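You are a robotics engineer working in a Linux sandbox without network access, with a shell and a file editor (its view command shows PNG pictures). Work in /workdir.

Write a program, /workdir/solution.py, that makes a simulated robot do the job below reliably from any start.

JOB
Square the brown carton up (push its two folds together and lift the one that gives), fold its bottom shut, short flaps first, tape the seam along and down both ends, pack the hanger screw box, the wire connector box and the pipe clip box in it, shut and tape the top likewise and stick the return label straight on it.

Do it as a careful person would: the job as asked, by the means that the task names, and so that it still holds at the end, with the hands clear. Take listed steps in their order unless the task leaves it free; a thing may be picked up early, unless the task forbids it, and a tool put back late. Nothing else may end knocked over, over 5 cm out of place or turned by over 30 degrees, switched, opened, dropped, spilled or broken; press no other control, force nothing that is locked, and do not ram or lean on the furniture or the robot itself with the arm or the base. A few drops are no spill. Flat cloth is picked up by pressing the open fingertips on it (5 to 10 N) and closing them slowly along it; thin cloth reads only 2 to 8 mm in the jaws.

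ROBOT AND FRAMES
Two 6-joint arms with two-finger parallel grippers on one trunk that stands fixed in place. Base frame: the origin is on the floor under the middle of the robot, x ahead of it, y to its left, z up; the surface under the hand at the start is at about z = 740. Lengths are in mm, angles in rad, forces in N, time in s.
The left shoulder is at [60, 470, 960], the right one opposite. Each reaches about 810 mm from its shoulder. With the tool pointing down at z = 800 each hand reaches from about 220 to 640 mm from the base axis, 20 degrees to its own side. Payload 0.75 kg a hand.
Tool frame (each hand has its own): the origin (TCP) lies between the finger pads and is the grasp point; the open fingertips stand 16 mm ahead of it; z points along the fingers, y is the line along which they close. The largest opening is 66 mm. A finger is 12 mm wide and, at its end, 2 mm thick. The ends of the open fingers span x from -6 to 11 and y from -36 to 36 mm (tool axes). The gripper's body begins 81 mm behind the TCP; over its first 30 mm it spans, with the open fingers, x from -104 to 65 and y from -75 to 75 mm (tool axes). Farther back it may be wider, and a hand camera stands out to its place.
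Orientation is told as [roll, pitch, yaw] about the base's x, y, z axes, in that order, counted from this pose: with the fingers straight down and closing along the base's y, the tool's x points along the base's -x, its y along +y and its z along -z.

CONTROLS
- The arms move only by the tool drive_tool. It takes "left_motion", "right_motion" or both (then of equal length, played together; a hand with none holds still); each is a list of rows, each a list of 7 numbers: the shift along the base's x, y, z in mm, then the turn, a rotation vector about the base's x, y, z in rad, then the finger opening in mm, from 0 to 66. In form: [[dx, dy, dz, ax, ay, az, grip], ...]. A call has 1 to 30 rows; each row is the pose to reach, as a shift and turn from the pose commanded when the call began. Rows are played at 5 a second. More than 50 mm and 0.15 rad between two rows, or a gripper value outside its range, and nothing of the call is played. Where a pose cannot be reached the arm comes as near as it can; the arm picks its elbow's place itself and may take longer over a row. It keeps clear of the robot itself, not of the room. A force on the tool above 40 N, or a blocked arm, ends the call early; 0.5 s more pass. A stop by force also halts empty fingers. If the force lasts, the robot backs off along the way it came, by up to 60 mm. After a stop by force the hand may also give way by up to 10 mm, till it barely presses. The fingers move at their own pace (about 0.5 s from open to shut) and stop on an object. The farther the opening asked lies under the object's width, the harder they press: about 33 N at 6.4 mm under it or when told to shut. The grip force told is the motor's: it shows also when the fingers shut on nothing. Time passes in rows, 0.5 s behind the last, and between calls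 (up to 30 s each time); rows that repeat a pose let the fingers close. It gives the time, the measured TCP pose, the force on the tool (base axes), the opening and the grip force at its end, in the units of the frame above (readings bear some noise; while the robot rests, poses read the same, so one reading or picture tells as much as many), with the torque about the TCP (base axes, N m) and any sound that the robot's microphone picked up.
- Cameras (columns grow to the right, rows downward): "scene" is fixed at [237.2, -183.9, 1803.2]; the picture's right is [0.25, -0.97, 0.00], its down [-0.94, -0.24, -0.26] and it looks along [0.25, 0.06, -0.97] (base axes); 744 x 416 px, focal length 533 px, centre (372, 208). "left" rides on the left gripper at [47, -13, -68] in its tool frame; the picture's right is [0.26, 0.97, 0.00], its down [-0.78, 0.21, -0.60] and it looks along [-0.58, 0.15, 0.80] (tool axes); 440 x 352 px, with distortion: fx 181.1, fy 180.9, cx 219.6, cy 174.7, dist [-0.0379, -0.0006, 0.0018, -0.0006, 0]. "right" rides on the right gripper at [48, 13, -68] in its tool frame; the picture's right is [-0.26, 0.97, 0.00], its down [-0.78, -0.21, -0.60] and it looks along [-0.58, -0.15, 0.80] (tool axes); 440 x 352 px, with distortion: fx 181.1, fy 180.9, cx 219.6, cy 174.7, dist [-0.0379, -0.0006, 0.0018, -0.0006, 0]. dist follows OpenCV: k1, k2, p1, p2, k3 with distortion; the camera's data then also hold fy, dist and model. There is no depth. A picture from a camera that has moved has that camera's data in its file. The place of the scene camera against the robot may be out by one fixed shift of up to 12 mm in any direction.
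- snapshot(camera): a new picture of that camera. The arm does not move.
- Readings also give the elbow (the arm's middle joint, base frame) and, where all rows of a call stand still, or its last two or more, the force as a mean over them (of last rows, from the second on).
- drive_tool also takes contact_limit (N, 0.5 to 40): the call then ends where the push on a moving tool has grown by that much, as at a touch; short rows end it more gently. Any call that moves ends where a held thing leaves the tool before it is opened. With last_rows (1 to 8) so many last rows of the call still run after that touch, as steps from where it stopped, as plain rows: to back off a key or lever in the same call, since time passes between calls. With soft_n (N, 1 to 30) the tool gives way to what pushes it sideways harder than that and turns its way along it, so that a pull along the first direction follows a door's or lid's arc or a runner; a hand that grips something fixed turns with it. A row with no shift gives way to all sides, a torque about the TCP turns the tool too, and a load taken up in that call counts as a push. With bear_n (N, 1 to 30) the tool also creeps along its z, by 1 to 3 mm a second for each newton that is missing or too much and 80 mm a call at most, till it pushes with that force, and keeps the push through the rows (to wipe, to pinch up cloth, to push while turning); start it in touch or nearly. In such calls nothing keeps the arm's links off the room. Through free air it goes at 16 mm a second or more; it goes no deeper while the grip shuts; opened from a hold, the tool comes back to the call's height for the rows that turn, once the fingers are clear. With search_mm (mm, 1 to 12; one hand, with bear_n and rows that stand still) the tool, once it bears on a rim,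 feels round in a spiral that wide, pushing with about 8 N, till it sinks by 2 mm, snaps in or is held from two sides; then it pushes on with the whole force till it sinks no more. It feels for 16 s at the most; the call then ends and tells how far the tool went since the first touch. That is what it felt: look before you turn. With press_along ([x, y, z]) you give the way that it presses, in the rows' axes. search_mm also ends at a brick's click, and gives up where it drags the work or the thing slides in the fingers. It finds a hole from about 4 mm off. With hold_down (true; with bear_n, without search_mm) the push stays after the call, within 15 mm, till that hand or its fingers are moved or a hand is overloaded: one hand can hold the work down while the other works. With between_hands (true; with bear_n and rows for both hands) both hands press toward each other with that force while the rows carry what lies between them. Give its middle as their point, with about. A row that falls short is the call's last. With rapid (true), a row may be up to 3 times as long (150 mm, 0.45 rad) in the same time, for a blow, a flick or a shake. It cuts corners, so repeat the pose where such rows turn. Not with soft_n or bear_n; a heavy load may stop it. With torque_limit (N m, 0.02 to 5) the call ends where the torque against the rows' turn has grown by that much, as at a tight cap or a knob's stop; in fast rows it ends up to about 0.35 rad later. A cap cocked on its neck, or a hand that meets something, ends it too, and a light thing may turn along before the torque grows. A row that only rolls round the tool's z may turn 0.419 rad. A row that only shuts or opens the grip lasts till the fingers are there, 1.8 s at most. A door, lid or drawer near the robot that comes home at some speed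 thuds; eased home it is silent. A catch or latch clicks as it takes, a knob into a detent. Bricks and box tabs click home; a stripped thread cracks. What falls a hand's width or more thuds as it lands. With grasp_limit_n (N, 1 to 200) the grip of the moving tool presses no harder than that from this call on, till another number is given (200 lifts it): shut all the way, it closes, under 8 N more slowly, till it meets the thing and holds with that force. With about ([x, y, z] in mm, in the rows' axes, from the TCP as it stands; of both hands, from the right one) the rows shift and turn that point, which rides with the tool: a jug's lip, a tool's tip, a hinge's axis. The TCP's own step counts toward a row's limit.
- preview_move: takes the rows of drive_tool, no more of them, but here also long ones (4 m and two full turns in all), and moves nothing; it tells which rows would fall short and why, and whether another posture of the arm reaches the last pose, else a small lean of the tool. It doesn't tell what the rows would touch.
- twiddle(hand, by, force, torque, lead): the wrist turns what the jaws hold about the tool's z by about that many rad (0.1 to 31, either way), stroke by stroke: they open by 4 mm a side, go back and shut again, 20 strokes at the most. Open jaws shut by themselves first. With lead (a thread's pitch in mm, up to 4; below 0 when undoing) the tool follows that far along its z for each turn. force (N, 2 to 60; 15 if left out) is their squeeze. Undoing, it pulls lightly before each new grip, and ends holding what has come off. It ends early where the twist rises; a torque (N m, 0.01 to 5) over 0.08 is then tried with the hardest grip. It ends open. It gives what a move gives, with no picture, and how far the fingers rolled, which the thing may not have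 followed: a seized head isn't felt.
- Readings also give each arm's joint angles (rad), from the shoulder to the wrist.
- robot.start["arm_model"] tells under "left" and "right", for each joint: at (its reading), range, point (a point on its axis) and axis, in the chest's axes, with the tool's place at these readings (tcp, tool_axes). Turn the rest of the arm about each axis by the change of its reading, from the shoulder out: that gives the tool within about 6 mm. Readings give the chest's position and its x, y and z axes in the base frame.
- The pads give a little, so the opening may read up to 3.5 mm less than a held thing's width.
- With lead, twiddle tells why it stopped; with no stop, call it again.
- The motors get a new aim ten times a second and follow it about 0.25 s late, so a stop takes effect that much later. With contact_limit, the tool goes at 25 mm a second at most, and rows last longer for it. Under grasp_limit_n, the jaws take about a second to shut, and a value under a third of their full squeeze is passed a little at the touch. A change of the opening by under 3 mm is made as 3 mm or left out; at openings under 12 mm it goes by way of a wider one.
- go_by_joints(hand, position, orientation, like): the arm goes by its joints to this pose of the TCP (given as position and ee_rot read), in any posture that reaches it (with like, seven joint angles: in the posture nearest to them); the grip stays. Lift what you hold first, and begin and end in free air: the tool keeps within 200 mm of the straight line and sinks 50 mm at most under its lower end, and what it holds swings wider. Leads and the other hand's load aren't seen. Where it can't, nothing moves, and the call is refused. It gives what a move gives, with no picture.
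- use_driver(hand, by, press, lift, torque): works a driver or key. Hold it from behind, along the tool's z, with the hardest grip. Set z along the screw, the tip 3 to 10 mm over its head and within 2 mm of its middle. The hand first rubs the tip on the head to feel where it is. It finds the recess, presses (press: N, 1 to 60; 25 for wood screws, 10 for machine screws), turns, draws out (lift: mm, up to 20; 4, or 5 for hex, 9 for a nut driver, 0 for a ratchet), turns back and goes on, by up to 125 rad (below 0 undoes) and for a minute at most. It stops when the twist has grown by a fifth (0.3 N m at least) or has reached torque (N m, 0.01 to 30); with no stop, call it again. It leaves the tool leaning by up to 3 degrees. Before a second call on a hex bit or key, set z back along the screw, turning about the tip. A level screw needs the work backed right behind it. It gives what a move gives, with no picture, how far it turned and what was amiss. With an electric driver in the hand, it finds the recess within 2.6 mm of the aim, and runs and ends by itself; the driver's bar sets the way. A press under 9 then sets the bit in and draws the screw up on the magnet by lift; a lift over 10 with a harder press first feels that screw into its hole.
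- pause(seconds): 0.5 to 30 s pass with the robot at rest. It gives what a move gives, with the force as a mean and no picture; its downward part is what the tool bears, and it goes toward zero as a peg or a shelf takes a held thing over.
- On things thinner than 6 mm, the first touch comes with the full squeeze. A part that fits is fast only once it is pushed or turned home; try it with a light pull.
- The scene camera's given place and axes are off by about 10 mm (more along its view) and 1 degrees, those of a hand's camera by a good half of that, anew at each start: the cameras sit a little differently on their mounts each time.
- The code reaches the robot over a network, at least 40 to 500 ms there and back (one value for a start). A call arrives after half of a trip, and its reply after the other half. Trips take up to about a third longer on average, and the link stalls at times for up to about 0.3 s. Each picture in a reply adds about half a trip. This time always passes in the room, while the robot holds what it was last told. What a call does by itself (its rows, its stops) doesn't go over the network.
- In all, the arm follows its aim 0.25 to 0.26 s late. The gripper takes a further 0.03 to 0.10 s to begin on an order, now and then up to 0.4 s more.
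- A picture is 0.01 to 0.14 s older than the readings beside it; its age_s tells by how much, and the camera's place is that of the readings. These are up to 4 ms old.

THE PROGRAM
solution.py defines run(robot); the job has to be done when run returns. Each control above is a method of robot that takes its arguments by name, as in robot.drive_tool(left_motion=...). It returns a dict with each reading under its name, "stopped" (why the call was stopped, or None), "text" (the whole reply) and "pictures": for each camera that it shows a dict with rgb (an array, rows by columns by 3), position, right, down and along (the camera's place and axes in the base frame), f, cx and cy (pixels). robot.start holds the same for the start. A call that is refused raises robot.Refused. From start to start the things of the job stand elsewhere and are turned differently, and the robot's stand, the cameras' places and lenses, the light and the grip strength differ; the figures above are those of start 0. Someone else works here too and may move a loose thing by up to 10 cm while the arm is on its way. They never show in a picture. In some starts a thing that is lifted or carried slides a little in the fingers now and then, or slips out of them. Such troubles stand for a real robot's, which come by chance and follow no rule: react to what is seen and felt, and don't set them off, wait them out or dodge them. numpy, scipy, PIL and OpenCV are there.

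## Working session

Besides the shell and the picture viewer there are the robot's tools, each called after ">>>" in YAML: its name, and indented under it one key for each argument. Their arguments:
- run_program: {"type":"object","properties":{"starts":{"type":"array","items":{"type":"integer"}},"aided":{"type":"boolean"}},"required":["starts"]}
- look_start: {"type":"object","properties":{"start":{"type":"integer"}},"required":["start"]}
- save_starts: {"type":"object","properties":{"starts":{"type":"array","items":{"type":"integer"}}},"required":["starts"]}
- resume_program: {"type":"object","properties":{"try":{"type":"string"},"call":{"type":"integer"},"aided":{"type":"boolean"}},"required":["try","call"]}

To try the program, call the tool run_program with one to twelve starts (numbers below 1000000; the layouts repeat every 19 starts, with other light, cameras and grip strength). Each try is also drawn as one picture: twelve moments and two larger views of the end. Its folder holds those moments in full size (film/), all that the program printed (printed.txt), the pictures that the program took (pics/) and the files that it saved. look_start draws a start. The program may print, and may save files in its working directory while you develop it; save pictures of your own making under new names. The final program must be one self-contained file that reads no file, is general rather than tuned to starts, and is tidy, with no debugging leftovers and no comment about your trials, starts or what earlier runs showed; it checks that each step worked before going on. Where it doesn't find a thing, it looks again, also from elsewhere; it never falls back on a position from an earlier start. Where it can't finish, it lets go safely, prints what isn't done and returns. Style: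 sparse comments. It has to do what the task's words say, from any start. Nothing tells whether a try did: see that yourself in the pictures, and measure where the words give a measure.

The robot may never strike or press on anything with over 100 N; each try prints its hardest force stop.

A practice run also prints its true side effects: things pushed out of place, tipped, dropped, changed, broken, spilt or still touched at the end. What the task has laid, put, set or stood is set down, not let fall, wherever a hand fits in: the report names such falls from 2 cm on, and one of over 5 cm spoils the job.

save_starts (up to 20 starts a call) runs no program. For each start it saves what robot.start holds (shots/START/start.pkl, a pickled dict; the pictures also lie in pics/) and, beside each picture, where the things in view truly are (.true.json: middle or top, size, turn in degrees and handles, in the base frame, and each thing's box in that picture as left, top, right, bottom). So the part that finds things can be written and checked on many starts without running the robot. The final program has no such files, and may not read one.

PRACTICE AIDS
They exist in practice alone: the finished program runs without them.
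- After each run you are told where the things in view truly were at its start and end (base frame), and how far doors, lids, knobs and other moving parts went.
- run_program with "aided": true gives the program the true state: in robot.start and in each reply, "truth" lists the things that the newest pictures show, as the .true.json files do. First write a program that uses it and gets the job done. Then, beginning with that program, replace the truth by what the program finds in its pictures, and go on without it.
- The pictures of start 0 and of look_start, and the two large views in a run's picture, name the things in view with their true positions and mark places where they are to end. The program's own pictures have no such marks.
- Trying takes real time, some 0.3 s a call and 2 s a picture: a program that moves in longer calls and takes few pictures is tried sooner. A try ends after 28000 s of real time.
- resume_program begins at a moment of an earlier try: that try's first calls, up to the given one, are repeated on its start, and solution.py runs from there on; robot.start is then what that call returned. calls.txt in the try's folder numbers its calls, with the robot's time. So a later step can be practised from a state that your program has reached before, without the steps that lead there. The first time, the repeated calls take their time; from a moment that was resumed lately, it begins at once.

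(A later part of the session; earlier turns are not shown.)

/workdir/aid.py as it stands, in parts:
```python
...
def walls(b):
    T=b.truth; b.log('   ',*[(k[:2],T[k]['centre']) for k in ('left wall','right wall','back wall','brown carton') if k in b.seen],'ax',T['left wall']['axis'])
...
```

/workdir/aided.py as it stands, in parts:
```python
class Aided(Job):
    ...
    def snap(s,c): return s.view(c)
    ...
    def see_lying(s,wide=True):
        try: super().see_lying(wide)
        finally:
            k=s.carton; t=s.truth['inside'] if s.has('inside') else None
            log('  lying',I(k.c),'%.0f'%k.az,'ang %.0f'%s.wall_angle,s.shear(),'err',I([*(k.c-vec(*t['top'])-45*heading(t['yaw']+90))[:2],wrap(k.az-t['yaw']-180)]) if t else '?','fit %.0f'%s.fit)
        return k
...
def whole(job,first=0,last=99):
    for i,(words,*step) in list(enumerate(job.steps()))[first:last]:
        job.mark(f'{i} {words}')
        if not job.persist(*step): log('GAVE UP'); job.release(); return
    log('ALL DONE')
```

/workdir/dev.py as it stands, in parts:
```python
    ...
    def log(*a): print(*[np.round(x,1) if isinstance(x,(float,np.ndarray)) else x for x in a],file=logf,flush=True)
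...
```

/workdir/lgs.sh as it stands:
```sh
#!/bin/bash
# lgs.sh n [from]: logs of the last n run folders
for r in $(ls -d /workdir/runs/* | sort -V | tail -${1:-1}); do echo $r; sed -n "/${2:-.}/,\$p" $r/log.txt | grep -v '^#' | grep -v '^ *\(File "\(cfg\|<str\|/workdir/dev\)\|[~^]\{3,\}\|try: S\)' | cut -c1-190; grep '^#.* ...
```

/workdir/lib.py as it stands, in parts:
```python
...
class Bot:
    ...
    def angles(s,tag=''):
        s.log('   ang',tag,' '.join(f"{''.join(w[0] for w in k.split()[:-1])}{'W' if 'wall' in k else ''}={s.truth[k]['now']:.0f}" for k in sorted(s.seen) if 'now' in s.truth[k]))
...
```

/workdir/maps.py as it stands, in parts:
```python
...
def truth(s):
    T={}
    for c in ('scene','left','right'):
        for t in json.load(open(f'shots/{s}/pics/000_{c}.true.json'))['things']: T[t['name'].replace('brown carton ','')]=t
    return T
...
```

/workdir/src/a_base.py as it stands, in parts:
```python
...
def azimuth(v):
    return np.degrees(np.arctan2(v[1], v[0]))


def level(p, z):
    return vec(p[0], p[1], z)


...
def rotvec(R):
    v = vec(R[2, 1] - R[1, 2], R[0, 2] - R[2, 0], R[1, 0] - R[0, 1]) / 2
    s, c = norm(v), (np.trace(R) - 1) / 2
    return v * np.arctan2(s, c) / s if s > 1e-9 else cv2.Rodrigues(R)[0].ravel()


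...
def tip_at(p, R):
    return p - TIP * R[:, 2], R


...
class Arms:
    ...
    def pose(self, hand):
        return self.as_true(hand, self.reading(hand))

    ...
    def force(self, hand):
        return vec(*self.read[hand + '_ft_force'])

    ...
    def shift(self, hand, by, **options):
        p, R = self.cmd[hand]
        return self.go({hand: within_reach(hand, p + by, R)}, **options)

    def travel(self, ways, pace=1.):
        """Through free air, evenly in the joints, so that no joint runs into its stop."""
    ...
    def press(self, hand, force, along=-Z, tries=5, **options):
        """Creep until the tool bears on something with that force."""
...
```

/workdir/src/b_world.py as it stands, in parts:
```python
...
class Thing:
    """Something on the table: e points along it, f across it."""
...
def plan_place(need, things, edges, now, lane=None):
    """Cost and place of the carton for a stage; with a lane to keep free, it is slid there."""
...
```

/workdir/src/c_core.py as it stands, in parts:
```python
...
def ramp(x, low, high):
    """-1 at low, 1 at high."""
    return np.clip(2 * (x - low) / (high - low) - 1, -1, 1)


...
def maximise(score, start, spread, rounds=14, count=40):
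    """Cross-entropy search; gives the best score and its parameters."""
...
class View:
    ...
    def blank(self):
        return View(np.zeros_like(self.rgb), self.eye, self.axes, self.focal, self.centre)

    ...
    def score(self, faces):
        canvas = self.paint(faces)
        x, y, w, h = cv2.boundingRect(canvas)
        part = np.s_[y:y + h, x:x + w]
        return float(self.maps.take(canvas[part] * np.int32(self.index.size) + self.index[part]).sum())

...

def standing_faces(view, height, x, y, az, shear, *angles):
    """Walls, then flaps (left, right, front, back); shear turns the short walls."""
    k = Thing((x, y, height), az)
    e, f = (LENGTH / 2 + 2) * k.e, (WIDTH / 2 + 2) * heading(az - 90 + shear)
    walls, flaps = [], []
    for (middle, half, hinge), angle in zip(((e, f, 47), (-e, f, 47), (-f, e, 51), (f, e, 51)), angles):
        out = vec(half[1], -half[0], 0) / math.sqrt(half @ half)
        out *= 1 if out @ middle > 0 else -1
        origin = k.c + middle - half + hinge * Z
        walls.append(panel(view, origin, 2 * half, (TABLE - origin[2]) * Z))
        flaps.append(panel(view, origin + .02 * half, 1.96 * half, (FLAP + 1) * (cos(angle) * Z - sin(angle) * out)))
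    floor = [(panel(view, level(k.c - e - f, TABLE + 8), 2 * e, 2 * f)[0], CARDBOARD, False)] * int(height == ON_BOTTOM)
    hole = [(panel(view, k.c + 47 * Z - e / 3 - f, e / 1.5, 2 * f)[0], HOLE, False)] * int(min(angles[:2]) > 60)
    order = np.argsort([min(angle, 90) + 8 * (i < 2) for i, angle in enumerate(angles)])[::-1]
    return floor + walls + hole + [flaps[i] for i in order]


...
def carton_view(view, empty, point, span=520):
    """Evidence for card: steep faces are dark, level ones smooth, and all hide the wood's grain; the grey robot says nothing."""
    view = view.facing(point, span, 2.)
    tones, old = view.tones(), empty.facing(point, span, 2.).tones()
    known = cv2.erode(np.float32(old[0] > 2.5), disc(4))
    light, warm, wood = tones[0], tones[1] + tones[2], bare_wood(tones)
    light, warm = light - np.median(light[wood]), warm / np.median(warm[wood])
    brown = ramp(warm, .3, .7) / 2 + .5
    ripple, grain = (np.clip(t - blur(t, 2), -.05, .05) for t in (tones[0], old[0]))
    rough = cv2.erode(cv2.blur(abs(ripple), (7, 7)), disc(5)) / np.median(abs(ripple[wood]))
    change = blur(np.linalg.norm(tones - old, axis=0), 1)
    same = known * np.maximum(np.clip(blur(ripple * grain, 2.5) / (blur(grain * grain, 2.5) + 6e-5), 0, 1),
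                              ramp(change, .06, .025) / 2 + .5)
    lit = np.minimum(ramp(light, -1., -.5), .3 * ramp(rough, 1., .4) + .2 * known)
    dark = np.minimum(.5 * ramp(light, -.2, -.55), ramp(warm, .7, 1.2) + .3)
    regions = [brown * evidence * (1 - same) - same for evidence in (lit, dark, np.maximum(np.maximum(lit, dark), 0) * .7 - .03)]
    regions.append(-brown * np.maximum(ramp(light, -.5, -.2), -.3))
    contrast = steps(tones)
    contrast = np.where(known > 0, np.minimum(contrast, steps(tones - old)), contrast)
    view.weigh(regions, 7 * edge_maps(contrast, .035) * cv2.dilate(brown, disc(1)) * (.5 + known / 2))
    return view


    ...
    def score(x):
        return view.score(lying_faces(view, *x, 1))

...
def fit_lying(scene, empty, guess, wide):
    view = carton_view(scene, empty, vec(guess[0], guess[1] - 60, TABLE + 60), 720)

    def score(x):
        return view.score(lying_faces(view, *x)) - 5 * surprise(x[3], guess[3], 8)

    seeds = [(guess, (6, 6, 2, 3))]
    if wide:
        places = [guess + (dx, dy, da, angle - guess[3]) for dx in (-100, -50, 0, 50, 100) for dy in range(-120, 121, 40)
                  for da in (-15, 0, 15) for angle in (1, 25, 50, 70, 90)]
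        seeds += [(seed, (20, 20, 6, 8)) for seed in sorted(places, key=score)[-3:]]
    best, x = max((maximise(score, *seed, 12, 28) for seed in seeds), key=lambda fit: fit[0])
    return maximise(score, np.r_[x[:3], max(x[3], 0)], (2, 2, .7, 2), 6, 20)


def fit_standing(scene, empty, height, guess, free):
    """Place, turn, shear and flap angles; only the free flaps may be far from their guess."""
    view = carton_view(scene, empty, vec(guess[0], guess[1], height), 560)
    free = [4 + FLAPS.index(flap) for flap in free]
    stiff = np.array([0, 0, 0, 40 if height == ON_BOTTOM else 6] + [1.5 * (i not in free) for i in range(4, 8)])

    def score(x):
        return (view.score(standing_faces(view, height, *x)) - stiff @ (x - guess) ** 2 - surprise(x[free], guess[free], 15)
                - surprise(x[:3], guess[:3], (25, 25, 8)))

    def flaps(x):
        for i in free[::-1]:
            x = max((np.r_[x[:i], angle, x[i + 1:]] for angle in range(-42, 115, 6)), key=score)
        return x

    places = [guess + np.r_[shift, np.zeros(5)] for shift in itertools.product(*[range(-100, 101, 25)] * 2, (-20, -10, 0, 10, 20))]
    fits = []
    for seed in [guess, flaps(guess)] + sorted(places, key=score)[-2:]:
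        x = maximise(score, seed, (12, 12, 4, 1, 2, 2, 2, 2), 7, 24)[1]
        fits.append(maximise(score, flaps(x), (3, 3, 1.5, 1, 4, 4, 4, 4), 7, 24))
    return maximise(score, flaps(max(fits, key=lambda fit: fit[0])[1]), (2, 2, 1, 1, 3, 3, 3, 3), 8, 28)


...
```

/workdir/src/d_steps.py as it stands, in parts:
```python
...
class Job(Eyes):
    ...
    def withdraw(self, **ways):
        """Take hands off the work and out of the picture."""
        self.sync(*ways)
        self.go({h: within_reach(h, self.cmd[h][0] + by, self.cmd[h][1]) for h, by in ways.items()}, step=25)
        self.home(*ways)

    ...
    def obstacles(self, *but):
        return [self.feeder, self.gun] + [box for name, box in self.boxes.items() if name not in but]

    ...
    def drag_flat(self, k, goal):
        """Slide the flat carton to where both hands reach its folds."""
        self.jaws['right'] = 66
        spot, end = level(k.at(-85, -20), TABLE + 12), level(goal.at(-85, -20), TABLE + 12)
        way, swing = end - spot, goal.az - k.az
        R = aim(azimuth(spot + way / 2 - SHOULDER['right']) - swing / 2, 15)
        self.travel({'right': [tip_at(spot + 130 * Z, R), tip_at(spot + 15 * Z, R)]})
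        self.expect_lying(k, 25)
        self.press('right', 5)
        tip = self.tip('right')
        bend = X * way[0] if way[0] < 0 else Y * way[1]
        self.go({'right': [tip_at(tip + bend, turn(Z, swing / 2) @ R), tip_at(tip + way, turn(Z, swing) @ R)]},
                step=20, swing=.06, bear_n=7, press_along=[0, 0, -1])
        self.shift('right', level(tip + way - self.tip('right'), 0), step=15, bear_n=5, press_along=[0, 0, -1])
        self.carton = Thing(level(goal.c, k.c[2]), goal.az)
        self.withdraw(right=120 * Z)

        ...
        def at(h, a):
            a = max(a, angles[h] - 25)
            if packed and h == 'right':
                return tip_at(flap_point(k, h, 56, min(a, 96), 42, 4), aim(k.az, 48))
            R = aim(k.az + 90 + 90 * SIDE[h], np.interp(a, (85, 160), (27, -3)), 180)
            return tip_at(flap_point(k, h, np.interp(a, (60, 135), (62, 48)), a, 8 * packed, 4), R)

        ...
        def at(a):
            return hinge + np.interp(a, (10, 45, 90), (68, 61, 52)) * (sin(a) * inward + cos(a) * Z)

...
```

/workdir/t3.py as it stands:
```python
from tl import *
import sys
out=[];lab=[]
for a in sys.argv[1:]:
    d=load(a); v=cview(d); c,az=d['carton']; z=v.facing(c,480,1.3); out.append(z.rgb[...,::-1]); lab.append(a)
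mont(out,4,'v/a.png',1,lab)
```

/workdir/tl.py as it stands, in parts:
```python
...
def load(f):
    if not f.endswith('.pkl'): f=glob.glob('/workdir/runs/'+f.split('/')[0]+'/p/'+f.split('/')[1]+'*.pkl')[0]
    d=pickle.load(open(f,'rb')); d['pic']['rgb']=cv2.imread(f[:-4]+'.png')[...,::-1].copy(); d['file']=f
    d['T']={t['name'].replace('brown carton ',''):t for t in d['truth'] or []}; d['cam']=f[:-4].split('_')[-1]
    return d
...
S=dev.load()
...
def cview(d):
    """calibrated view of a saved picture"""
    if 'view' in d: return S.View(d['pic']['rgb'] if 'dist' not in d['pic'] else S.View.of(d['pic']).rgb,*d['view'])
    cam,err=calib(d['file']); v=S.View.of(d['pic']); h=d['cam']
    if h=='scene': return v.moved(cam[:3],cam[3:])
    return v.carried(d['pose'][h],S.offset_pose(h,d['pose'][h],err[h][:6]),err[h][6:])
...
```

View /workdir/v/a.png

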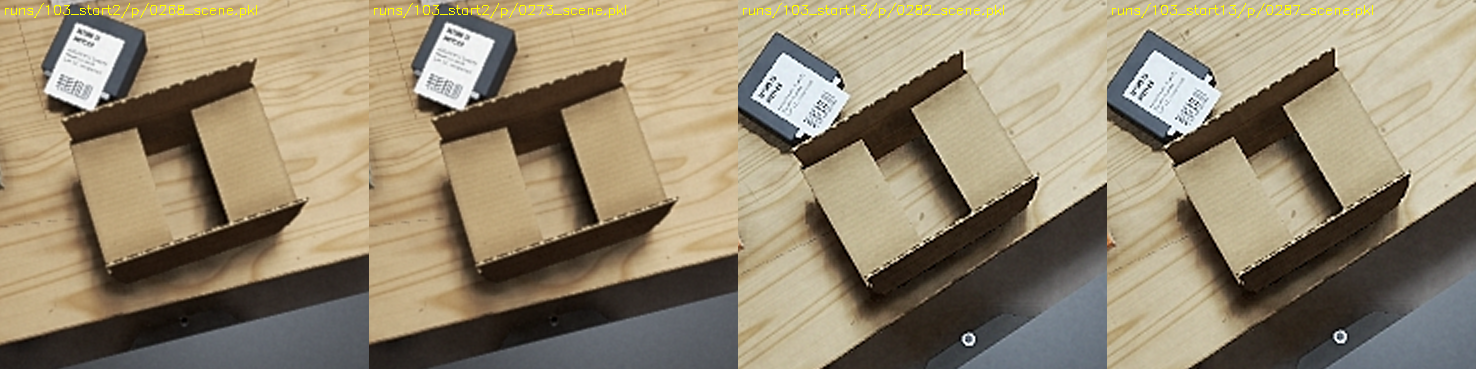

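```bash
cd /workdir; python3 - <<'E'
import re
p='src/c_core.py'; s=open(p).read()
s=s.replace("regions.append(-brown * np.maximum(ramp(light, -.5, -.2), -.3))","regions.append(np.clip(-2.5 * regions[0], -1, .3))")
s=s.replace('''def standing_faces(view, height, x, y, az, shear, *angles):
    """Walls, then flaps (left, right, front, back); shear turns the short walls."""''','''def standing_faces(view, height, x, y, az, shear, *angles, gap=False):
    """Walls, the gap between folded short flaps, then flaps (left, right, front, back); shear turns the short walls."""''')
s=s.replace("HOLE, False)] * int(min(angles[:2]) > 60)","HOLE, False)] * gap")
s=s.replace('''    free = [4 + FLAPS.index(flap) for flap in free]
''','''    gap = bool({'front', 'back'} & set(free) and min(guess[4:6]) > 60)
    free = [4 + FLAPS.index(flap) for flap in free]
''')
s=s.replace("view.score(standing_faces(view, height, *x)) - stiff","view.score(standing_faces(view, height, *x, gap=gap)) - stiff")
open(p,'w').write(s)
E
cat > cfg.py <<'E'
exec(open('/workdir/aided.py').read())
def main(s):
    k=s.carton
    s.press('right',5)
    def t():
        s.snap('scene'); T=s.truth['inside']; log('   ',I(T['top']),T['yaw'],I(s.tip('right')),s.read['right_ft_torque'],np.degrees(rotvec(s.pose('right')[1]@s.cmd['right'][1].T)))
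    t()
    for d in [-22*X]*6+[25*Y]*4:
        s.shift('right',d,step=20,bear_n=7,press_along=[0,0,-1]); t()
E
grep -n "drag_flat\|def mark" dev.py | head -3; cat > cfg_pre.py <<'E'
E
python3 - <<'E'
import glob; print(glob.glob('/workdir/runs/103_start0/st_*'))
E
sed -n 72,80p runs/103_start0/calls.txt | cut -c1-120
```

```text
52:    def mark(name):
['/workdir/runs/103_start0/st_0_0.0_289_446.pkl', '/workdir/runs/103_start0/st_120_267.5_290_288.pkl', '/workdir/runs/103_start0/st_74_156.9_280_287.pkl']
72 152.6 s drive_tool
73 154.4 s drive_tool
74 156.9 s drive_tool
75 157.4 s snapshot
76 161.6 s drive_tool
77 162.0 s snapshot
78 165.6 s drive_tool
79 168.6 s drive_tool
80 172.1 s drive_tool
```

```bash
cd /workdir; cat > cfg.py <<'E'
exec(open('/workdir/aided.py').read())
def main(s):
    k=s.see_lying()
    goal = plan_place(STAGES['square'], s.obstacles(), s.edges, k)[1]
    log(I(goal.c),goal.az)
    s.jaws['right'] = 66
    spot, end = level(k.at(-85, -20), TABLE + 12), level(goal.at(-85, -20), TABLE + 12)
    way, swing = end - spot, goal.az - k.az
    R = aim(azimuth(spot + way / 2 - SHOULDER['right']) - swing / 2, 15)
    s.travel({'right': [tip_at(spot + 130 * Z, R), tip_at(spot + 15 * Z, R)]})
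    s.press('right',5)
    def t():
        s.snap('scene'); T=s.truth['inside']; log('   ',I(T['top']),T['yaw'],I(s.tip('right')),s.read['right_ft_torque'],np.degrees(rotvec(s.pose('right')[1]@s.cmd['right'][1].T)))
    t(); s.snap('right')
    for d in [-22*X]*6+[25*Y]*4:
        s.shift('right',d,step=20,bear_n=7,press_along=[0,0,-1]); t()
E
```

```text
(no output)
```

>>> resume_program:
  try: "103_start0"
  call: 74
  aided: true

```text
start 0: the program ran to its end; ended at 191 s after 26 calls; force stops 0; side effects: rt carton back is still touched; picture: runs/104_start0/film.png
truly, at the start (base frame, mm): hanger screw box middle [381.0, 138.0, 760.0], turned -74.0 degrees; brown carton inside top [468.0, -283.0, 828.0], turned -90.0 degrees; wire connector box middle [427.0, -35.0, 760.0], turned -73.0 degrees; pipe clip box middle [330.0, -58.0, 758.0], turned -64.0 degrees; return label middle [630.0, -71.0, 815.0], turned -107.0 degrees; brown carton front bottom flap middle [419.0, -283.0, 742.0], turned to 0.0 degrees (shut 90.0, open 0.0); brown carton left bottom flap middle [423.0, -248.0, 749.0], turned to 0.0 degrees (shut 90.0, open 0.0); brown carton left wall middle [513.0, -248.0, 749.0], turned to 2.0 degrees (shut 90.0, open 0.0); brown carton back bottom flap middle [419.0, -453.0, 752.0], turned to 0.0 degrees (shut 90.0, open 0.0); brown carton back wall middle [513.0, -453.0, 752.0], turned to 178.0 degrees (shut 90.0, open 0.0); brown carton left top flap middle [603.0, -248.0, 749.0], turned to 0.0 degrees (shut 90.0, open 0.0); brown carton front top flap middle [607.0, -283.0, 742.0], turned to 0.0 degrees (shut 90.0, open 0.0); brown carton back top flap middle [606.0, -453.0, 752.0], turned to 0.0 degrees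 (shut 90.0, open 0.0); label feeder middle [655.0, -78.0, 777.0], turned -107.0 degrees
truly, at the end (base frame, mm): hanger screw box middle [529.0, 312.0, 760.0], turned 1.0 degrees; brown carton inside top [404.0, -200.0, 828.0], turned -113.0 degrees; wire connector box middle [604.0, 210.0, 760.0], turned 1.0 degrees; pipe clip box middle [407.0, 315.0, 758.0], turned 0.0 degrees; return label middle [630.0, -71.0, 815.0], turned -107.0 degrees; brown carton back bottom flap middle [292.0, -336.0, 751.0], turned to 0.4 degrees (shut 90.0, open 0.0); brown carton back wall middle [378.0, -373.0, 752.0], turned to 178.0 degrees (shut 90.0, open 0.0); brown carton front bottom flap middle [359.0, -180.0, 742.0], turned to 0.0 degrees (shut 90.0, open 0.0); brown carton left bottom flap middle [377.0, -149.0, 749.0], turned to 0.0 degrees (shut 90.0, open 0.0); brown carton left wall middle [459.0, -185.0, 749.0], turned to 2.0 degrees (shut 90.0, open 0.0); brown carton back top flap middle [464.0, -411.0, 752.0], turned to 0.0 degrees (shut 90.0, open 0.0); brown carton front top flap middle [531.0, -255.0, 742.0], turned to 0.0 degrees (shut 90.0, open 0.0); brown carton left top flap middle [542.0, -221.0, 749.0], turned to 0.0 degrees (shut 90.0, open 0.0); label feeder middle [655.0, -78.0, 777.0], turned -107.0 degrees
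truly, parts that move: brown carton front bottom flap turns from 90 (shut) to 0 (open) degrees: 0 at the start, 0 to 0 on the way, 0 at the end; brown carton left bottom flap turns from 90 (shut) to 0 (open) degrees: 0 at the start, 0 to 0 on the way, 0 at the end; brown carton left wall turns from 90 (shut) to 0 (open) degrees: 2 at the start, 2 to 2 on the way, 2 at the end; brown carton back bottom flap turns from 90 (shut) to 0 (open) degrees: 0 at the start, 0 to 0.4 on the way, 0.4 at the end; brown carton back wall turns from 90 (shut) to 0 (open) degrees: 178 at the start, 178 to 178 on the way, 178 at the end; brown carton left top flap turns from 90 (shut) to 0 (open) degrees: 0 at the start, 0 to 0 on the way, 0 at the end; brown carton front top flap turns from 90 (shut) to 0 (open) degrees: 0 at the start, 0 to 0 on the way, 0 at the end; brown carton back top flap turns from 90 (shut) to 0 (open) degrees: 0 at the start, 0 to 0 on the way, 0 at the end
```

```bash
cd /workdir; ./lgs.sh 1; python3 t3.py $(ls runs/104_start0/p/*scene.pkl | sed -n '2p;5p;8p;12p')
```

```text
/workdir/runs/104_start0
  lying (519,-287,744) 90 ang 3 [2.0] err (6,-4,-0) fit 7791
(385,-180,0) 90
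    (469,-283,829) -90.0 (501,-373,755) [-0.34, -0.03, -0.07] [ 0.7 -0.9 -0.1]
    (459,-284,829) -91.0 (486,-374,755) [-0.16, 0.12, 0.18] [ 0.6 -1.9  0.5]
    (445,-284,829) -92.0 (468,-375,755) [-0.12, 0.06, 0.14] [ 0.9 -2.5  0.2]
    (428,-283,828) -93.0 (448,-374,755) [0.01, 0.15, 0.07] [ 0.9 -2.8 -0.2]
    (411,-283,829) -93.0 (427,-374,756) [-0.11, 0.13, 0.16] [ 0.9 -2.9 -0.5]
    (395,-283,829) -94.0 (405,-374,756) [-0.14, 0.11, 0.1] [ 0.9 -3.  -0.3]
    (376,-282,829) -94.0 (383,-373,756) [-0.09, 0.11, 0.1] [ 0.9 -3.  -0.1]
    (375,-268,829) -96.0 (378,-359,755) [-0.49, -0.28, -0.13] [ 0.8 -2.3 -1.6]
    (385,-242,828) -103.0 (371,-330,755) [-0.29, -0.23, -0.07] [ 0.6 -1.1 -0.6]
    (396,-221,828) -109.0 (370,-306,755) [-0.35, -0.21, -0.1] [ 0.5 -0.9 -0.5]
    (404,-200,828) -113.0 (369,-280,755) [-0.09, -0.22, -0.02] [ 0.5 -0.6 -0.2]
== end @call 100 pics 36 clock 190 real 59 cpu 2
```

View /workdir/v/a.png

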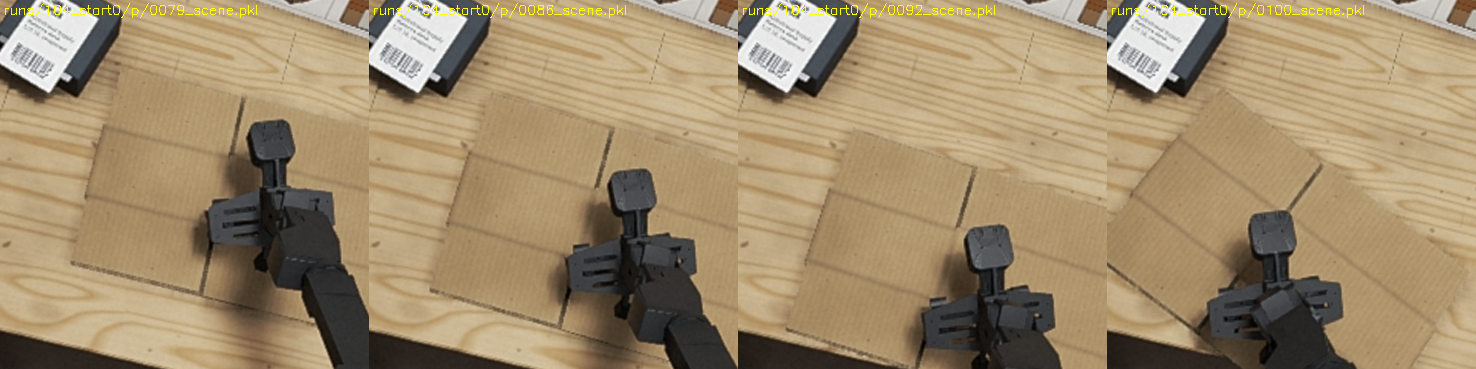

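```bash
cd /workdir; cat > cfg.py <<'E'
exec(open('/workdir/aided.py').read())
def main(s):
    def t():
        s.snap('scene'); T=s.truth['inside']; log('   ',I(T['top']),T['yaw'],I(s.tip('right')),I(s.force('right')))
    s.jaws['right'] = 66
    for E,N,legs in (-10,7,[-130*X,100*Y]),(-10,12,[-100*Y,110*X]),(-10,12,[-130*X,100*Y]),(20,5,[-100*Y,110*X]),(20,7,[-130*X+100*Y]):
        k=s.see_lying(); log(E,N)
        spot=level(k.at(E, 8), TABLE + 12)
        R = aim(azimuth(spot + sum(legs) / 2 - SHOULDER['right']), 15)
        s.travel({'right': [tip_at(spot + 130 * Z, R), tip_at(spot + 15 * Z, R)]})
        s.press('right',5); t()
        for d in legs:
            s.shift('right',d,step=20,bear_n=N,press_along=[0,0,-1]); t()
        s.carton=Thing(k.c+sum(legs),k.az)
        s.withdraw(right=120*Z)
E
```

```text
(no output)
```

>>> resume_program:
  try: "103_start0"
  call: 74
  aided: true

```text
start 0: the program ran to its end; ended at 271 s after 58 calls; force stops 0; side effects: none; picture: runs/105_start0/film.png
truly, at the start (base frame, mm): hanger screw box middle [381.0, 138.0, 760.0], turned -74.0 degrees; brown carton inside top [468.0, -283.0, 828.0], turned -90.0 degrees; wire connector box middle [427.0, -35.0, 760.0], turned -73.0 degrees; pipe clip box middle [330.0, -58.0, 758.0], turned -64.0 degrees; return label middle [630.0, -71.0, 815.0], turned -107.0 degrees; brown carton front bottom flap middle [419.0, -283.0, 742.0], turned to 0.0 degrees (shut 90.0, open 0.0); brown carton left bottom flap middle [423.0, -248.0, 749.0], turned to 0.0 degrees (shut 90.0, open 0.0); brown carton left wall middle [513.0, -248.0, 749.0], turned to 2.0 degrees (shut 90.0, open 0.0); brown carton back bottom flap middle [419.0, -453.0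, 752.0], turned to 0.0 degrees (shut 90.0, open 0.0); brown carton back wall middle [513.0, -453.0, 752.0], turned to 178.0 degrees (shut 90.0, open 0.0); brown carton left top flap middle [603.0, -248.0, 749.0], turned to 0.0 degrees (shut 90.0, open 0.0); brown carton front top flap middle [607.0, -283.0, 742.0], turned to 0.0 degrees (shut 90.0, open 0.0); brown carton back top flap middle [606.0, -453.0, 752.0], turned to 0.0 degrees (shut 90.0, open 0.0); label feeder middle [655.0, -78.0, 777.0], turned -107.0 degrees
truly, at the end (base frame, mm): hanger screw box middle [529.0, 312.0, 760.0], turned 1.0 degrees; brown carton inside top [299.0, -195.0, 828.0], turned -91.0 degrees; wire connector box middle [604.0, 210.0, 760.0], turned 1.0 degrees; pipe clip box middle [407.0, 315.0, 758.0], turned 0.0 degrees; return label middle [630.0, -71.0, 815.0], turned -107.0 degrees; brown carton back bottom flap middle [247.0, -364.0, 752.0], turned to 0.0 degrees (shut 90.0, open 0.0); brown carton back wall middle [341.0, -366.0, 752.0], turned to 178.0 degrees (shut 90.0, open 0.0); brown carton back top flap middle [435.0, -367.0, 752.0], turned to 0.0 degrees (shut 90.0, open 0.0); brown carton front bottom flap middle [249.0, -194.0, 742.0], turned to 0.0 degrees (shut 90.0, open 0.0)
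truly, parts that move: brown carton front bottom flap turns from 90 (shut) to 0 (open) degrees: 0 at the start, 0 to 0 on the way, 0 at the end; brown carton left bottom flap turns from 90 (shut) to 0 (open) degrees: 0 at the start, 0 to 0 on the way, 0 at the end; brown carton left wall turns from 90 (shut) to 0 (open) degrees: 2 at the start, 2 to 2 on the way, 2 at the end; brown carton back bottom flap turns from 90 (shut) to 0 (open) degrees: 0 at the start, 0 to 0 on the way, 0 at the end; brown carton back wall turns from 90 (shut) to 0 (open) degrees: 178 at the start, 178 to 178 on the way, 178 at the end; brown carton left top flap turns from 90 (shut) to 0 (open) degrees: 0 at the start, 0 to 0 on the way, 0 at the end; brown carton front top flap turns from 90 (shut) to 0 (open) degrees: 0 at the start, 0 to 0 on the way, 0 at the end; brown carton back top flap turns from 90 (shut) to 0 (open) degrees: 0 at the start, 0 to 0 on the way, 0 at the end
```

```bash
cd /workdir; ./lgs.sh 1
```

```text
/workdir/runs/105_start0
  lying (519,-287,744) 89 ang 4 [2.0] err (6,-4,-1) fit 7783
-10 7
    (470,-282,828) -90.0 (529,-298,755) (-1,-1,9)
    (354,-284,828) -87.0 (411,-296,755) (12,2,9)
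    (341,-196,828) -85.0 (401,-205,755) (-5,-8,11)
  lying (388,-196,744) 96 ang 3 [2.0] err (5,-4,-0) fit 10265
-10 12
    (339,-196,828) -84.0 (396,-206,754) (-2,0,10)
    (346,-280,828) -83.0 (402,-290,755) (4,9,15)
    (447,-289,828) -86.0 (502,-302,754) (-13,-2,14)
  lying (494,-291,744) 94 ang 3 [2.0] err (5,-4,-1) fit 9368
-10 12
    (447,-290,828) -86.0 (502,-300,755) (-1,1,10)
    (337,-288,828) -87.0 (391,-298,755) (12,2,14)
    (326,-200,828) -87.0 (381,-210,754) (-3,-10,17)
  lying (370,-199,744) 94 ang 4 [2.0] err (6,-3,-0) fit 10267
20 5
    (319,-199,828) -86.0 (378,-179,753) (-2,-1,12)
    (324,-285,828) -86.0 (380,-266,753) (6,8,9)
    (428,-284,828) -97.0 (483,-277,754) (-10,-3,8)
  lying (477,-294,744) 83 ang 5 [2.0] err (5,-4,-1) fit 8611
20 7
    (428,-284,828) -97.0 (485,-276,753) (-2,-0,9)
    (309,-189,828) -95.0 (367,-178,753) (7,2,8)
== end @call 132 pics 42 clock 271 real 158 cpu 5
```

```bash
cd /workdir; python3 - <<'E'
p='src/c_core.py'; s=open(p).read()
old=s[s.index("        places = [guess + (dx, dy, da, angle - guess[3])"):s.index("    best, x = max((maximise(score, *seed, 12, 28)")]
new='''        for turns, angles in (range(-75, 76, 15), [1]), ((-15, 0, 15), (25, 50, 70, 90)):
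            places = [guess * (1, 1, 1, 0) + step for step in itertools.product(range(-100, 101, 50), range(-120, 121, 40), turns, angles)]
            seeds += [(seed, (20, 20, 6, 8)) for seed in sorted(places, key=score)[-2:]]
'''
s=s.replace(old,new); open(p,'w').write(s)
p='src/d_steps.py'; s=open(p).read()
s=s.replace("level(k.at(-85, -20), TABLE + 12), level(goal.at(-85, -20), TABLE + 12)","level(k.at(-10, 5), TABLE + 12), level(goal.at(-10, 5), TABLE + 12)")
s=s.replace("step=20, swing=.06, bear_n=7, press_along=[0, 0, -1])","step=20, swing=.06, bear_n=10, press_along=[0, 0, -1])")
s=s.replace("0), step=15, bear_n=5, press_along=[0, 0, -1])\n        self.carton","0), step=15, bear_n=8, press_along=[0, 0, -1])\n        self.carton")
open(p,'w').write(s)
E
cat > t4.py <<'E'
from tl import *
d=load('103_start0/0085'); v=cview(d); e=cview(load('103_start0/0075')); empty=e.blank()
t=time.time(); print(S.fit_lying(v,empty,S.vec(385,-180,90,3),True),time.time()-t)
for r,a in ('103_start2','0292'),('103_start13','0306'),('103_start2','0171'):
    d=load(r+'/'+a); v=cview(d); c,az=d['carton']
    for free in S.FLAPS[:2],S.FLAPS[2:]:
        print(S.fit_standing(v,v.blank(),875.,S.vec(*c[:2],az,0,95,95,0,0),free))
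E
python3 t4.py; cat > cfg.py <<'E'
exec(open('/workdir/aided.py').read())
def main(s): whole(s)
E
```

```text
(np.float64(6847.375809294925), array([ 273.5, -234.3,  155.3,    2.9])) 0.9797101020812988
(np.float64(5870.530181957281), array([365.2, -53.5,  94. ,   0.2,  98.2,  98.1,   1.3,  -0.7]))
(np.float64(5796.32550661661), array([365.6, -53. ,  93.9,   0.3,  93.7,  99.1,   1.8,  -0.2]))
(np.float64(5421.088040956357), array([394.1, -44.3,  87.7,  -0.6,  93.2,  92.7,   3.1,  -3.8]))
(np.float64(5544.562147168695), array([394.1, -43.1,  88.4,  -1.2,  94. ,  92.6,   3. ,  -3.3]))
(np.float64(5953.565322950017), array([367.4, -61. ,  91.6,  -2.4,  93. ,  97.3,   1.9,  -0.3]))
(np.float64(5809.404776452699), array([367.2, -62.2,  91.5,  -1.3,  95.5,  91.8,   1.2,  -1.1]))
```

>>> run_program:
  starts: [0,2,13,7]
  aided: true

```text
start 0: the program ran to its end; ended at 1753 s after 894 calls; force stops 2, the hardest at 40 N; side effects: none; picture: runs/106_start0/film.png
truly, at the start (base frame, mm): hanger screw box middle [381.0, 138.0, 760.0], turned -74.0 degrees; brown carton inside top [468.0, -283.0, 828.0], turned -90.0 degrees; wire connector box middle [427.0, -35.0, 760.0], turned -73.0 degrees; pipe clip box middle [330.0, -58.0, 758.0], turned -64.0 degrees; return label middle [630.0, -71.0, 815.0], turned -107.0 degrees; brown carton front bottom flap middle [419.0, -283.0, 742.0], turned to 0.0 degrees (shut 90.0, open 0.0); brown carton left bottom flap middle [423.0, -248.0, 749.0], turned to 0.0 degrees (shut 90.0, open 0.0); brown carton left wall middle [513.0, -248.0, 749.0], turned to 2.0 degrees (shut 90.0, open 0.0); brown carton back bottom flap middle [419.0, -453.0, 752.0], turned to 0.0 degrees (shut 90.0, open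 0.0); brown carton back wall middle [513.0, -453.0, 752.0], turned to 178.0 degrees (shut 90.0, open 0.0); brown carton left top flap middle [603.0, -248.0, 749.0], turned to 0.0 degrees (shut 90.0, open 0.0); brown carton front top flap middle [607.0, -283.0, 742.0], turned to 0.0 degrees (shut 90.0, open 0.0); brown carton back top flap middle [606.0, -453.0, 752.0], turned to 0.0 degrees (shut 90.0, open 0.0); label feeder middle [655.0, -78.0, 777.0], turned -107.0 degrees
truly, at the end (base frame, mm): brown carton middle [497.0, 226.0, 792.0], turned -104.0 degrees; return label middle [363.0, 191.0, 845.0], turned -6.0 degrees; brown carton left top flap middle [432.0, 321.0, 834.0], turned to 97.0 degrees (shut 90.0, open 0.0); brown carton back top flap middle [369.0, 252.0, 843.0], turned to 90.2 degrees (shut 90.0, open 0.0); brown carton left wall middle [442.0, 363.0, 792.0], turned to 88.2 degrees (shut 90.0, open 0.0); brown carton back wall middle [327.0, 263.0, 792.0], turned to 91.8 degrees (shut 90.0, open 0.0); brown carton front top flap middle [455.0, 236.0, 843.0], turned to 90.1 degrees (shut 90.0, open 0.0); brown carton right top flap middle [392.0, 168.0, 839.0], turned to 89.9 degrees (shut 90.0, open 0.0)
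truly, parts that move: brown carton front bottom flap turns from 90 (shut) to 0 (open) degrees: 0 at the start, 0 to 90.4 on the way, 90 at the end; brown carton left bottom flap turns from 90 (shut) to 0 (open) degrees: 0 at the start, -0.5 to 162.7 on the way, 89.7 at the end; brown carton left wall turns from 90 (shut) to 0 (open) degrees: 2 at the start, 2 to 135 on the way, 88.2 at the end; brown carton back bottom flap turns from 90 (shut) to 0 (open) degrees: 0 at the start, 0 to 90.4 on the way, 90 at the end; brown carton back wall turns from 90 (shut) to 0 (open) degrees: 178 at the start, 45 to 178 on the way, 91.8 at the end; brown carton left top flap turns from 90 (shut) to 0 (open) degrees: 0 at the start, 0 to 162.2 on the way, 97 at the end; brown carton front top flap turns from 90 (shut) to 0 (open) degrees: 0 at the start, -37.7 to 90.3 on the way, 90.1 at the end; brown carton back top flap turns from 90 (shut) to 0 (open) degrees: 0 at the start, -1.7 to 90.5 on the way, 90.2 at the end

start 2: the program ran to its end; ended at 248 s after 137 calls; force stops 0; side effects: none; picture: runs/106_start2/film.png
truly, at the start (base frame, mm): hanger screw box middle [294.0, -19.0, 760.0], turned 108.0 degrees; brown carton inside top [402.0, -208.0, 828.0], turned -95.0 degrees; wire connector box middle [452.0, 189.0, 760.0], turned 29.0 degrees; pipe clip box middle [400.0, 37.0, 758.0], turned -53.0 degrees; return label middle [582.0, 50.0, 815.0], turned -126.0 degrees; brown carton left bottom flap middle [360.0, -169.0, 749.0], turned to 0.0 degrees (shut 90.0, open 0.0); brown carton front bottom flap middle [353.0, -204.0, 742.0], turned to 0.0 degrees (shut 90.0, open 0.0); brown carton left wall middle [450.0, -177.0, 749.0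], turned to 2.0 degrees (shut 90.0, open 0.0); brown carton back bottom flap middle [339.0, -373.0, 752.0], turned to 0.0 degrees (shut 90.0, open 0.0); brown carton back wall middle [432.0, -381.0, 752.0], turned to 178.0 degrees (shut 90.0, open 0.0); brown carton left top flap middle [539.0, -184.0, 749.0], turned to 0.0 degrees (shut 90.0, open 0.0); brown carton front top flap middle [540.0, -220.0, 742.0], turned to 0.0 degrees (shut 90.0, open 0.0); brown carton back top flap middle [526.0, -389.0, 752.0], turned to 0.0 degrees (shut 90.0, open 0.0); label feeder middle [603.0, 35.0, 777.0], turned -126.0 degrees
truly, at the end (base frame, mm): brown carton middle [447.0, -212.0, 742.0], turned -95.0 degrees; hanger screw box middle [503.0, 236.0, 760.0], turned -179.0 degrees; brown carton inside top [402.0, -208.0, 828.0], turned -95.0 degrees; wire connector box middle [474.0, 338.0, 760.0], turned 2.0 degrees; pipe clip box middle [384.0, 411.0, 758.0], turned 2.0 degrees; return label middle [582.0, 50.0, 815.0], turned -126.0 degrees; brown carton back bottom flap middle [339.0, -373.0, 752.0], turned to 0.0 degrees (shut 90.0, open 0.0); brown carton back wall middle [432.0, -381.0, 752.0], turned to 178.0 degrees (shut 90.0, open 0.0); brown carton back top flap middle [526.0, -389.0, 752.0], turned to 0.0 degrees (shut 90.0, open 0.0); red tape gun middle [515.0, -616.0, 769.0], turned 20.0 degrees; brown carton front bottom flap middle [353.0, -204.0, 742.0], turned to 0.0 degrees (shut 90.0, open 0.0)
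truly, parts that move: brown carton left bottom flap turns from 90 (shut) to 0 (open) degrees: 0 at the start, 0 to 0 on the way, 0 at the end; brown carton front bottom flap turns from 90 (shut) to 0 (open) degrees: 0 at the start, 0 to 0 on the way, 0 at the end; brown carton left wall turns from 90 (shut) to 0 (open) degrees: 2 at the start, 2 to 2 on the way, 2 at the end; brown carton back bottom flap turns from 90 (shut) to 0 (open) degrees: 0 at the start, 0 to 0 on the way, 0 at the end; brown carton back wall turns from 90 (shut) to 0 (open) degrees: 178 at the start, 178 to 178 on the way, 178 at the end; brown carton left top flap turns from 90 (shut) to 0 (open) degrees: 0 at the start, 0 to 0 on the way, 0 at the end; brown carton front top flap turns from 90 (shut) to 0 (open) degrees: 0 at the start, 0 to 0 on the way, 0 at the end; brown carton back top flap turns from 90 (shut) to 0 (open) degrees: 0 at the start, 0 to 0 on the way, 0 at the end

start 13: the program ran to its end; ended at 217 s after 115 calls; force stops 0; side effects: none; picture: runs/106_start13/film.png
truly, at the start (base frame, mm): brown carton middle [450.0, -238.0, 742.0], turned -85.0 degrees; hanger screw box middle [342.0, 116.0, 760.0], turned 77.0 degrees; brown carton inside top [406.0, -242.0, 828.0], turned -85.0 degrees; wire connector box middle [474.0, 124.0, 760.0], turned 95.0 degrees; pipe clip box middle [354.0, -37.0, 758.0], turned 9.0 degrees; return label middle [605.0, 19.0, 815.0], turned -66.0 degrees; brown carton left bottom flap middle [357.0, -211.0, 749.0], turned to 0.0 degrees (shut 90.0, open 0.0); brown carton front bottom flap middle [357.0, -246.0, 742.0], turned to 0.0 degrees (shut 90.0, open 0.0); brown carton left wall middle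 [447.0, -203.0, 749.0], turned to 2.0 degrees (shut 90.0, open 0.0); brown carton back bottom flap middle [372.0, -415.0, 752.0], turned to 0.0 degrees (shut 90.0, open 0.0); brown carton left top flap middle [536.0, -195.0, 749.0], turned to 0.0 degrees (shut 90.0, open 0.0); brown carton front top flap middle [543.0, -229.0, 742.0], turned to 0.0 degrees (shut 90.0, open 0.0); brown carton back wall middle [465.0, -407.0, 752.0], turned to 178.0 degrees (shut 90.0, open 0.0); brown carton back top flap middle [559.0, -399.0, 752.0], turned to 0.0 degrees (shut 90.0, open 0.0); label feeder middle [628.0, 29.0, 777.0], turned -66.0 degrees
truly, at the end (base frame, mm): brown carton middle [450.0, -238.0, 742.0], turned -85.0 degrees; hanger screw box middle [404.0, 361.0, 760.0], turned -179.0 degrees; brown carton inside top [406.0, -242.0, 828.0], turned -85.0 degrees; wire connector box middle [525.0, 332.0, 760.0], turned -179.0 degrees; pipe clip box middle [522.0, 227.0, 758.0], turned 0.0 degrees; return label middle [605.0, 19.0, 815.0], turned -66.0 degrees; brown carton back bottom flap middle [372.0, -415.0, 752.0], turned to 0.0 degrees (shut 90.0, open 0.0); brown carton back wall middle [465.0, -407.0, 752.0], turned to 178.0 degrees (shut 90.0, open 0.0); brown carton front bottom flap middle [357.0, -246.0, 742.0], turned to 0.0 degrees (shut 90.0, open 0.0); brown carton left bottom flap middle [357.0, -211.0, 749.0], turned to 0.0 degrees (shut 90.0, open 0.0); brown carton back top flap middle [559.0, -399.0, 752.0], turned to 0.0 degrees (shut 90.0, open 0.0)
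truly, parts that move: brown carton left bottom flap turns from 90 (shut) to 0 (open) degrees: 0 at the start, 0 to 0 on the way, 0 at the end; brown carton front bottom flap turns from 90 (shut) to 0 (open) degrees: 0 at the start, 0 to 0 on the way, 0 at the end; brown carton left wall turns from 90 (shut) to 0 (open) degrees: 2 at the start, 2 to 2 on the way, 2 at the end; brown carton back bottom flap turns from 90 (shut) to 0 (open) degrees: 0 at the start, 0 to 0 on the way, 0 at the end; brown carton left top flap turns from 90 (shut) to 0 (open) degrees: 0 at the start, 0 to 0 on the way, 0 at the end; brown carton front top flap turns from 90 (shut) to 0 (open) degrees: 0 at the start, 0 to 0 on the way, 0 at the end; brown carton back wall turns from 90 (shut) to 0 (open) degrees: 178 at the start, 178 to 178 on the way, 178 at the end; brown carton back top flap turns from 90 (shut) to 0 (open) degrees: 0 at the start, 0 to 0 on the way, 0 at the end

start 7: the program ran to its end; ended at 420 s after 243 calls; force stops 0; side effects: none; picture: runs/106_start7/film.png
truly, at the start (base frame, mm): brown carton middle [490.0, -387.0, 742.0], turned -72.0 degrees; hanger screw box middle [321.0, -33.0, 760.0], turned 163.0 degrees; brown carton inside top [448.0, -401.0, 828.0], turned -72.0 degrees; wire connector box middle [477.0, 54.0, 760.0], turned 143.0 degrees; pipe clip box middle [315.0, -216.0, 758.0], turned 151.0 degrees; return label middle [558.0, -148.0, 815.0], turned -107.0 degrees; brown carton left bottom flap middle [394.0, -382.0, 749.0], turned to 0.0 degrees (shut 90.0, open 0.0); brown carton front bottom flap middle [401.0, -416.0, 742.0], turned to 0.0 degrees (shut 90.0, open 0.0); brown carton left wall middle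 [479.0, -353.0, 749.0], turned to 2.0 degrees (shut 90.0, open 0.0); label feeder middle [583.0, -156.0, 777.0], turned -107.0 degrees; brown carton back bottom flap middle [455.0, -578.0, 752.0], turned to 0.0 degrees (shut 90.0, open 0.0); brown carton left top flap middle [564.0, -325.0, 749.0], turned to 0.0 degrees (shut 90.0, open 0.0); brown carton back wall middle [544.0, -548.0, 752.0], turned to 178.0 degrees (shut 90.0, open 0.0); brown carton front top flap middle [579.0, -357.0, 742.0], turned to 0.0 degrees (shut 90.0, open 0.0)
truly, at the end (base frame, mm): hanger screw box middle [321.0, -33.0, 760.0], turned 163.0 degrees; brown carton inside top [448.0, -401.0, 828.0], turned -72.0 degrees; wire connector box middle [477.0, 54.0, 760.0], turned 143.0 degrees; pipe clip box middle [315.0, -216.0, 758.0], turned 151.0 degrees; return label middle [558.0, -148.0, 815.0], turned -107.0 degrees; brown carton left bottom flap middle [394.0, -382.0, 749.0], turned to 0.0 degrees (shut 90.0, open 0.0); brown carton front bottom flap middle [401.0, -416.0, 742.0], turned to 0.0 degrees (shut 90.0, open 0.0); brown carton back bottom flap middle [455.0, -578.0, 752.0], turned to 0.0 degrees (shut 90.0, open 0.0); brown carton left wall middle [479.0, -353.0, 749.0], turned to 2.0 degrees (shut 90.0, open 0.0); brown carton back wall middle [544.0, -548.0, 752.0], turned to 178.0 degrees (shut 90.0, open 0.0)
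truly, parts that move: brown carton left bottom flap turns from 90 (shut) to 0 (open) degrees: 0 at the start, 0 to 0 on the way, 0 at the end; brown carton front bottom flap turns from 90 (shut) to 0 (open) degrees: 0 at the start, 0 to 0 on the way, 0 at the end; brown carton left wall turns from 90 (shut) to 0 (open) degrees: 2 at the start, 2 to 2 on the way, 2 at the end; brown carton back bottom flap turns from 90 (shut) to 0 (open) degrees: 0 at the start, 0 to 0 on the way, 0 at the end; brown carton left top flap turns from 90 (shut) to 0 (open) degrees: 0 at the start, 0 to 0 on the way, 0 at the end; brown carton back wall turns from 90 (shut) to 0 (open) degrees: 178 at the start, 178 to 178 on the way, 178 at the end; brown carton front top flap turns from 90 (shut) to 0 (open) degrees: 0 at the start, 0 to 0 on the way, 0 at the end; brown carton back top flap turns from 90 (shut) to 0 (open) degrees: 0 at the start, 0 to 0 on the way, 0 at the end
```

```bash
cd /workdir; for r in $(ls -d runs/* | sort -V | tail -4); do echo $r; grep '^== [0-9e]\|Trouble\|GAVE\|ALL DONE\|Error' $r/log.txt | cut -c1-120; done
```

```text
runs/106_start0
== 0 clear the table @call 0 pics 0 clock 0 real 0 cpu 0
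== 1 square the carton up @call 85 pics 24 clock 179 real 214 cpu 21
== 2 shut and tape its bottom @call 157 pics 32 clock 342 real 462 cpu 29
== 3 turn it over @call 388 pics 102 clock 755 real 1167 cpu 44
== 4 open its top @call 410 pics 106 clock 809 real 1255 cpu 48
== 5 pack the wire connector box @call 432 pics 108 clock 855 real 1326 cpu 50
== 6 pack the pipe clip box @call 471 pics 114 clock 937 real 1437 cpu 56
Trouble: an arm was stopped on its way.
== 7 pack the hanger screw box @call 516 pics 121 clock 1033 real 1566 cpu 62
== 8 shut and tape its top @call 555 pics 127 clock 1113 real 1681 cpu 67
== 9 stick the label on @call 798 pics 199 clock 1564 real 2530 cpu 85
ALL DONE
== end @call 894 pics 226 clock 1750 real 2868 cpu 95
runs/106_start2
== 0 clear the table @call 0 pics 0 clock 0 real 0 cpu 0
Trouble: an arm was stopped on its way.
== 1 square the carton up @call 95 pics 31 clock 177 real 231 cpu 38
Trouble: the carton is not where it lay.
Trouble: the carton is not where it lay.
Trouble: the carton is not where it lay.
Trouble: the carton is not where it lay.
Trouble: the carton is not where it lay.
Trouble: the carton is not where it lay.
GAVE UP
== end @call 137 pics 43 clock 248 real 310 cpu 48
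runs/106_start7
== 0 clear the table @call 0 pics 0 clock 0 real 0 cpu 0
Trouble: the pipe clip box is not to be seen.
Trouble: the pipe clip box is out of reach.
Trouble: the pipe clip box could not be picked up.
Trouble: the pipe clip box is not to be seen.
Trouble: the pipe clip box could not be picked up.
Trouble: the pipe clip box is out of reach.
GAVE UP
== end @call 243 pics 85 clock 420 real 500 cpu 93
runs/106_start13
== 0 clear the table @call 0 pics 0 clock 0 real 0 cpu 0
== 1 square the carton up @call 73 pics 23 clock 141 real 167 cpu 21
Trouble: the carton is not where it lay.
Trouble: the carton is not where it lay.
Trouble: the carton is not where it lay.
Trouble: the carton is not where it lay.
Trouble: the carton is not where it lay.
Trouble: the carton is not where it lay.
GAVE UP
== end @call 115 pics 35 clock 216 real 251 cpu 31
```

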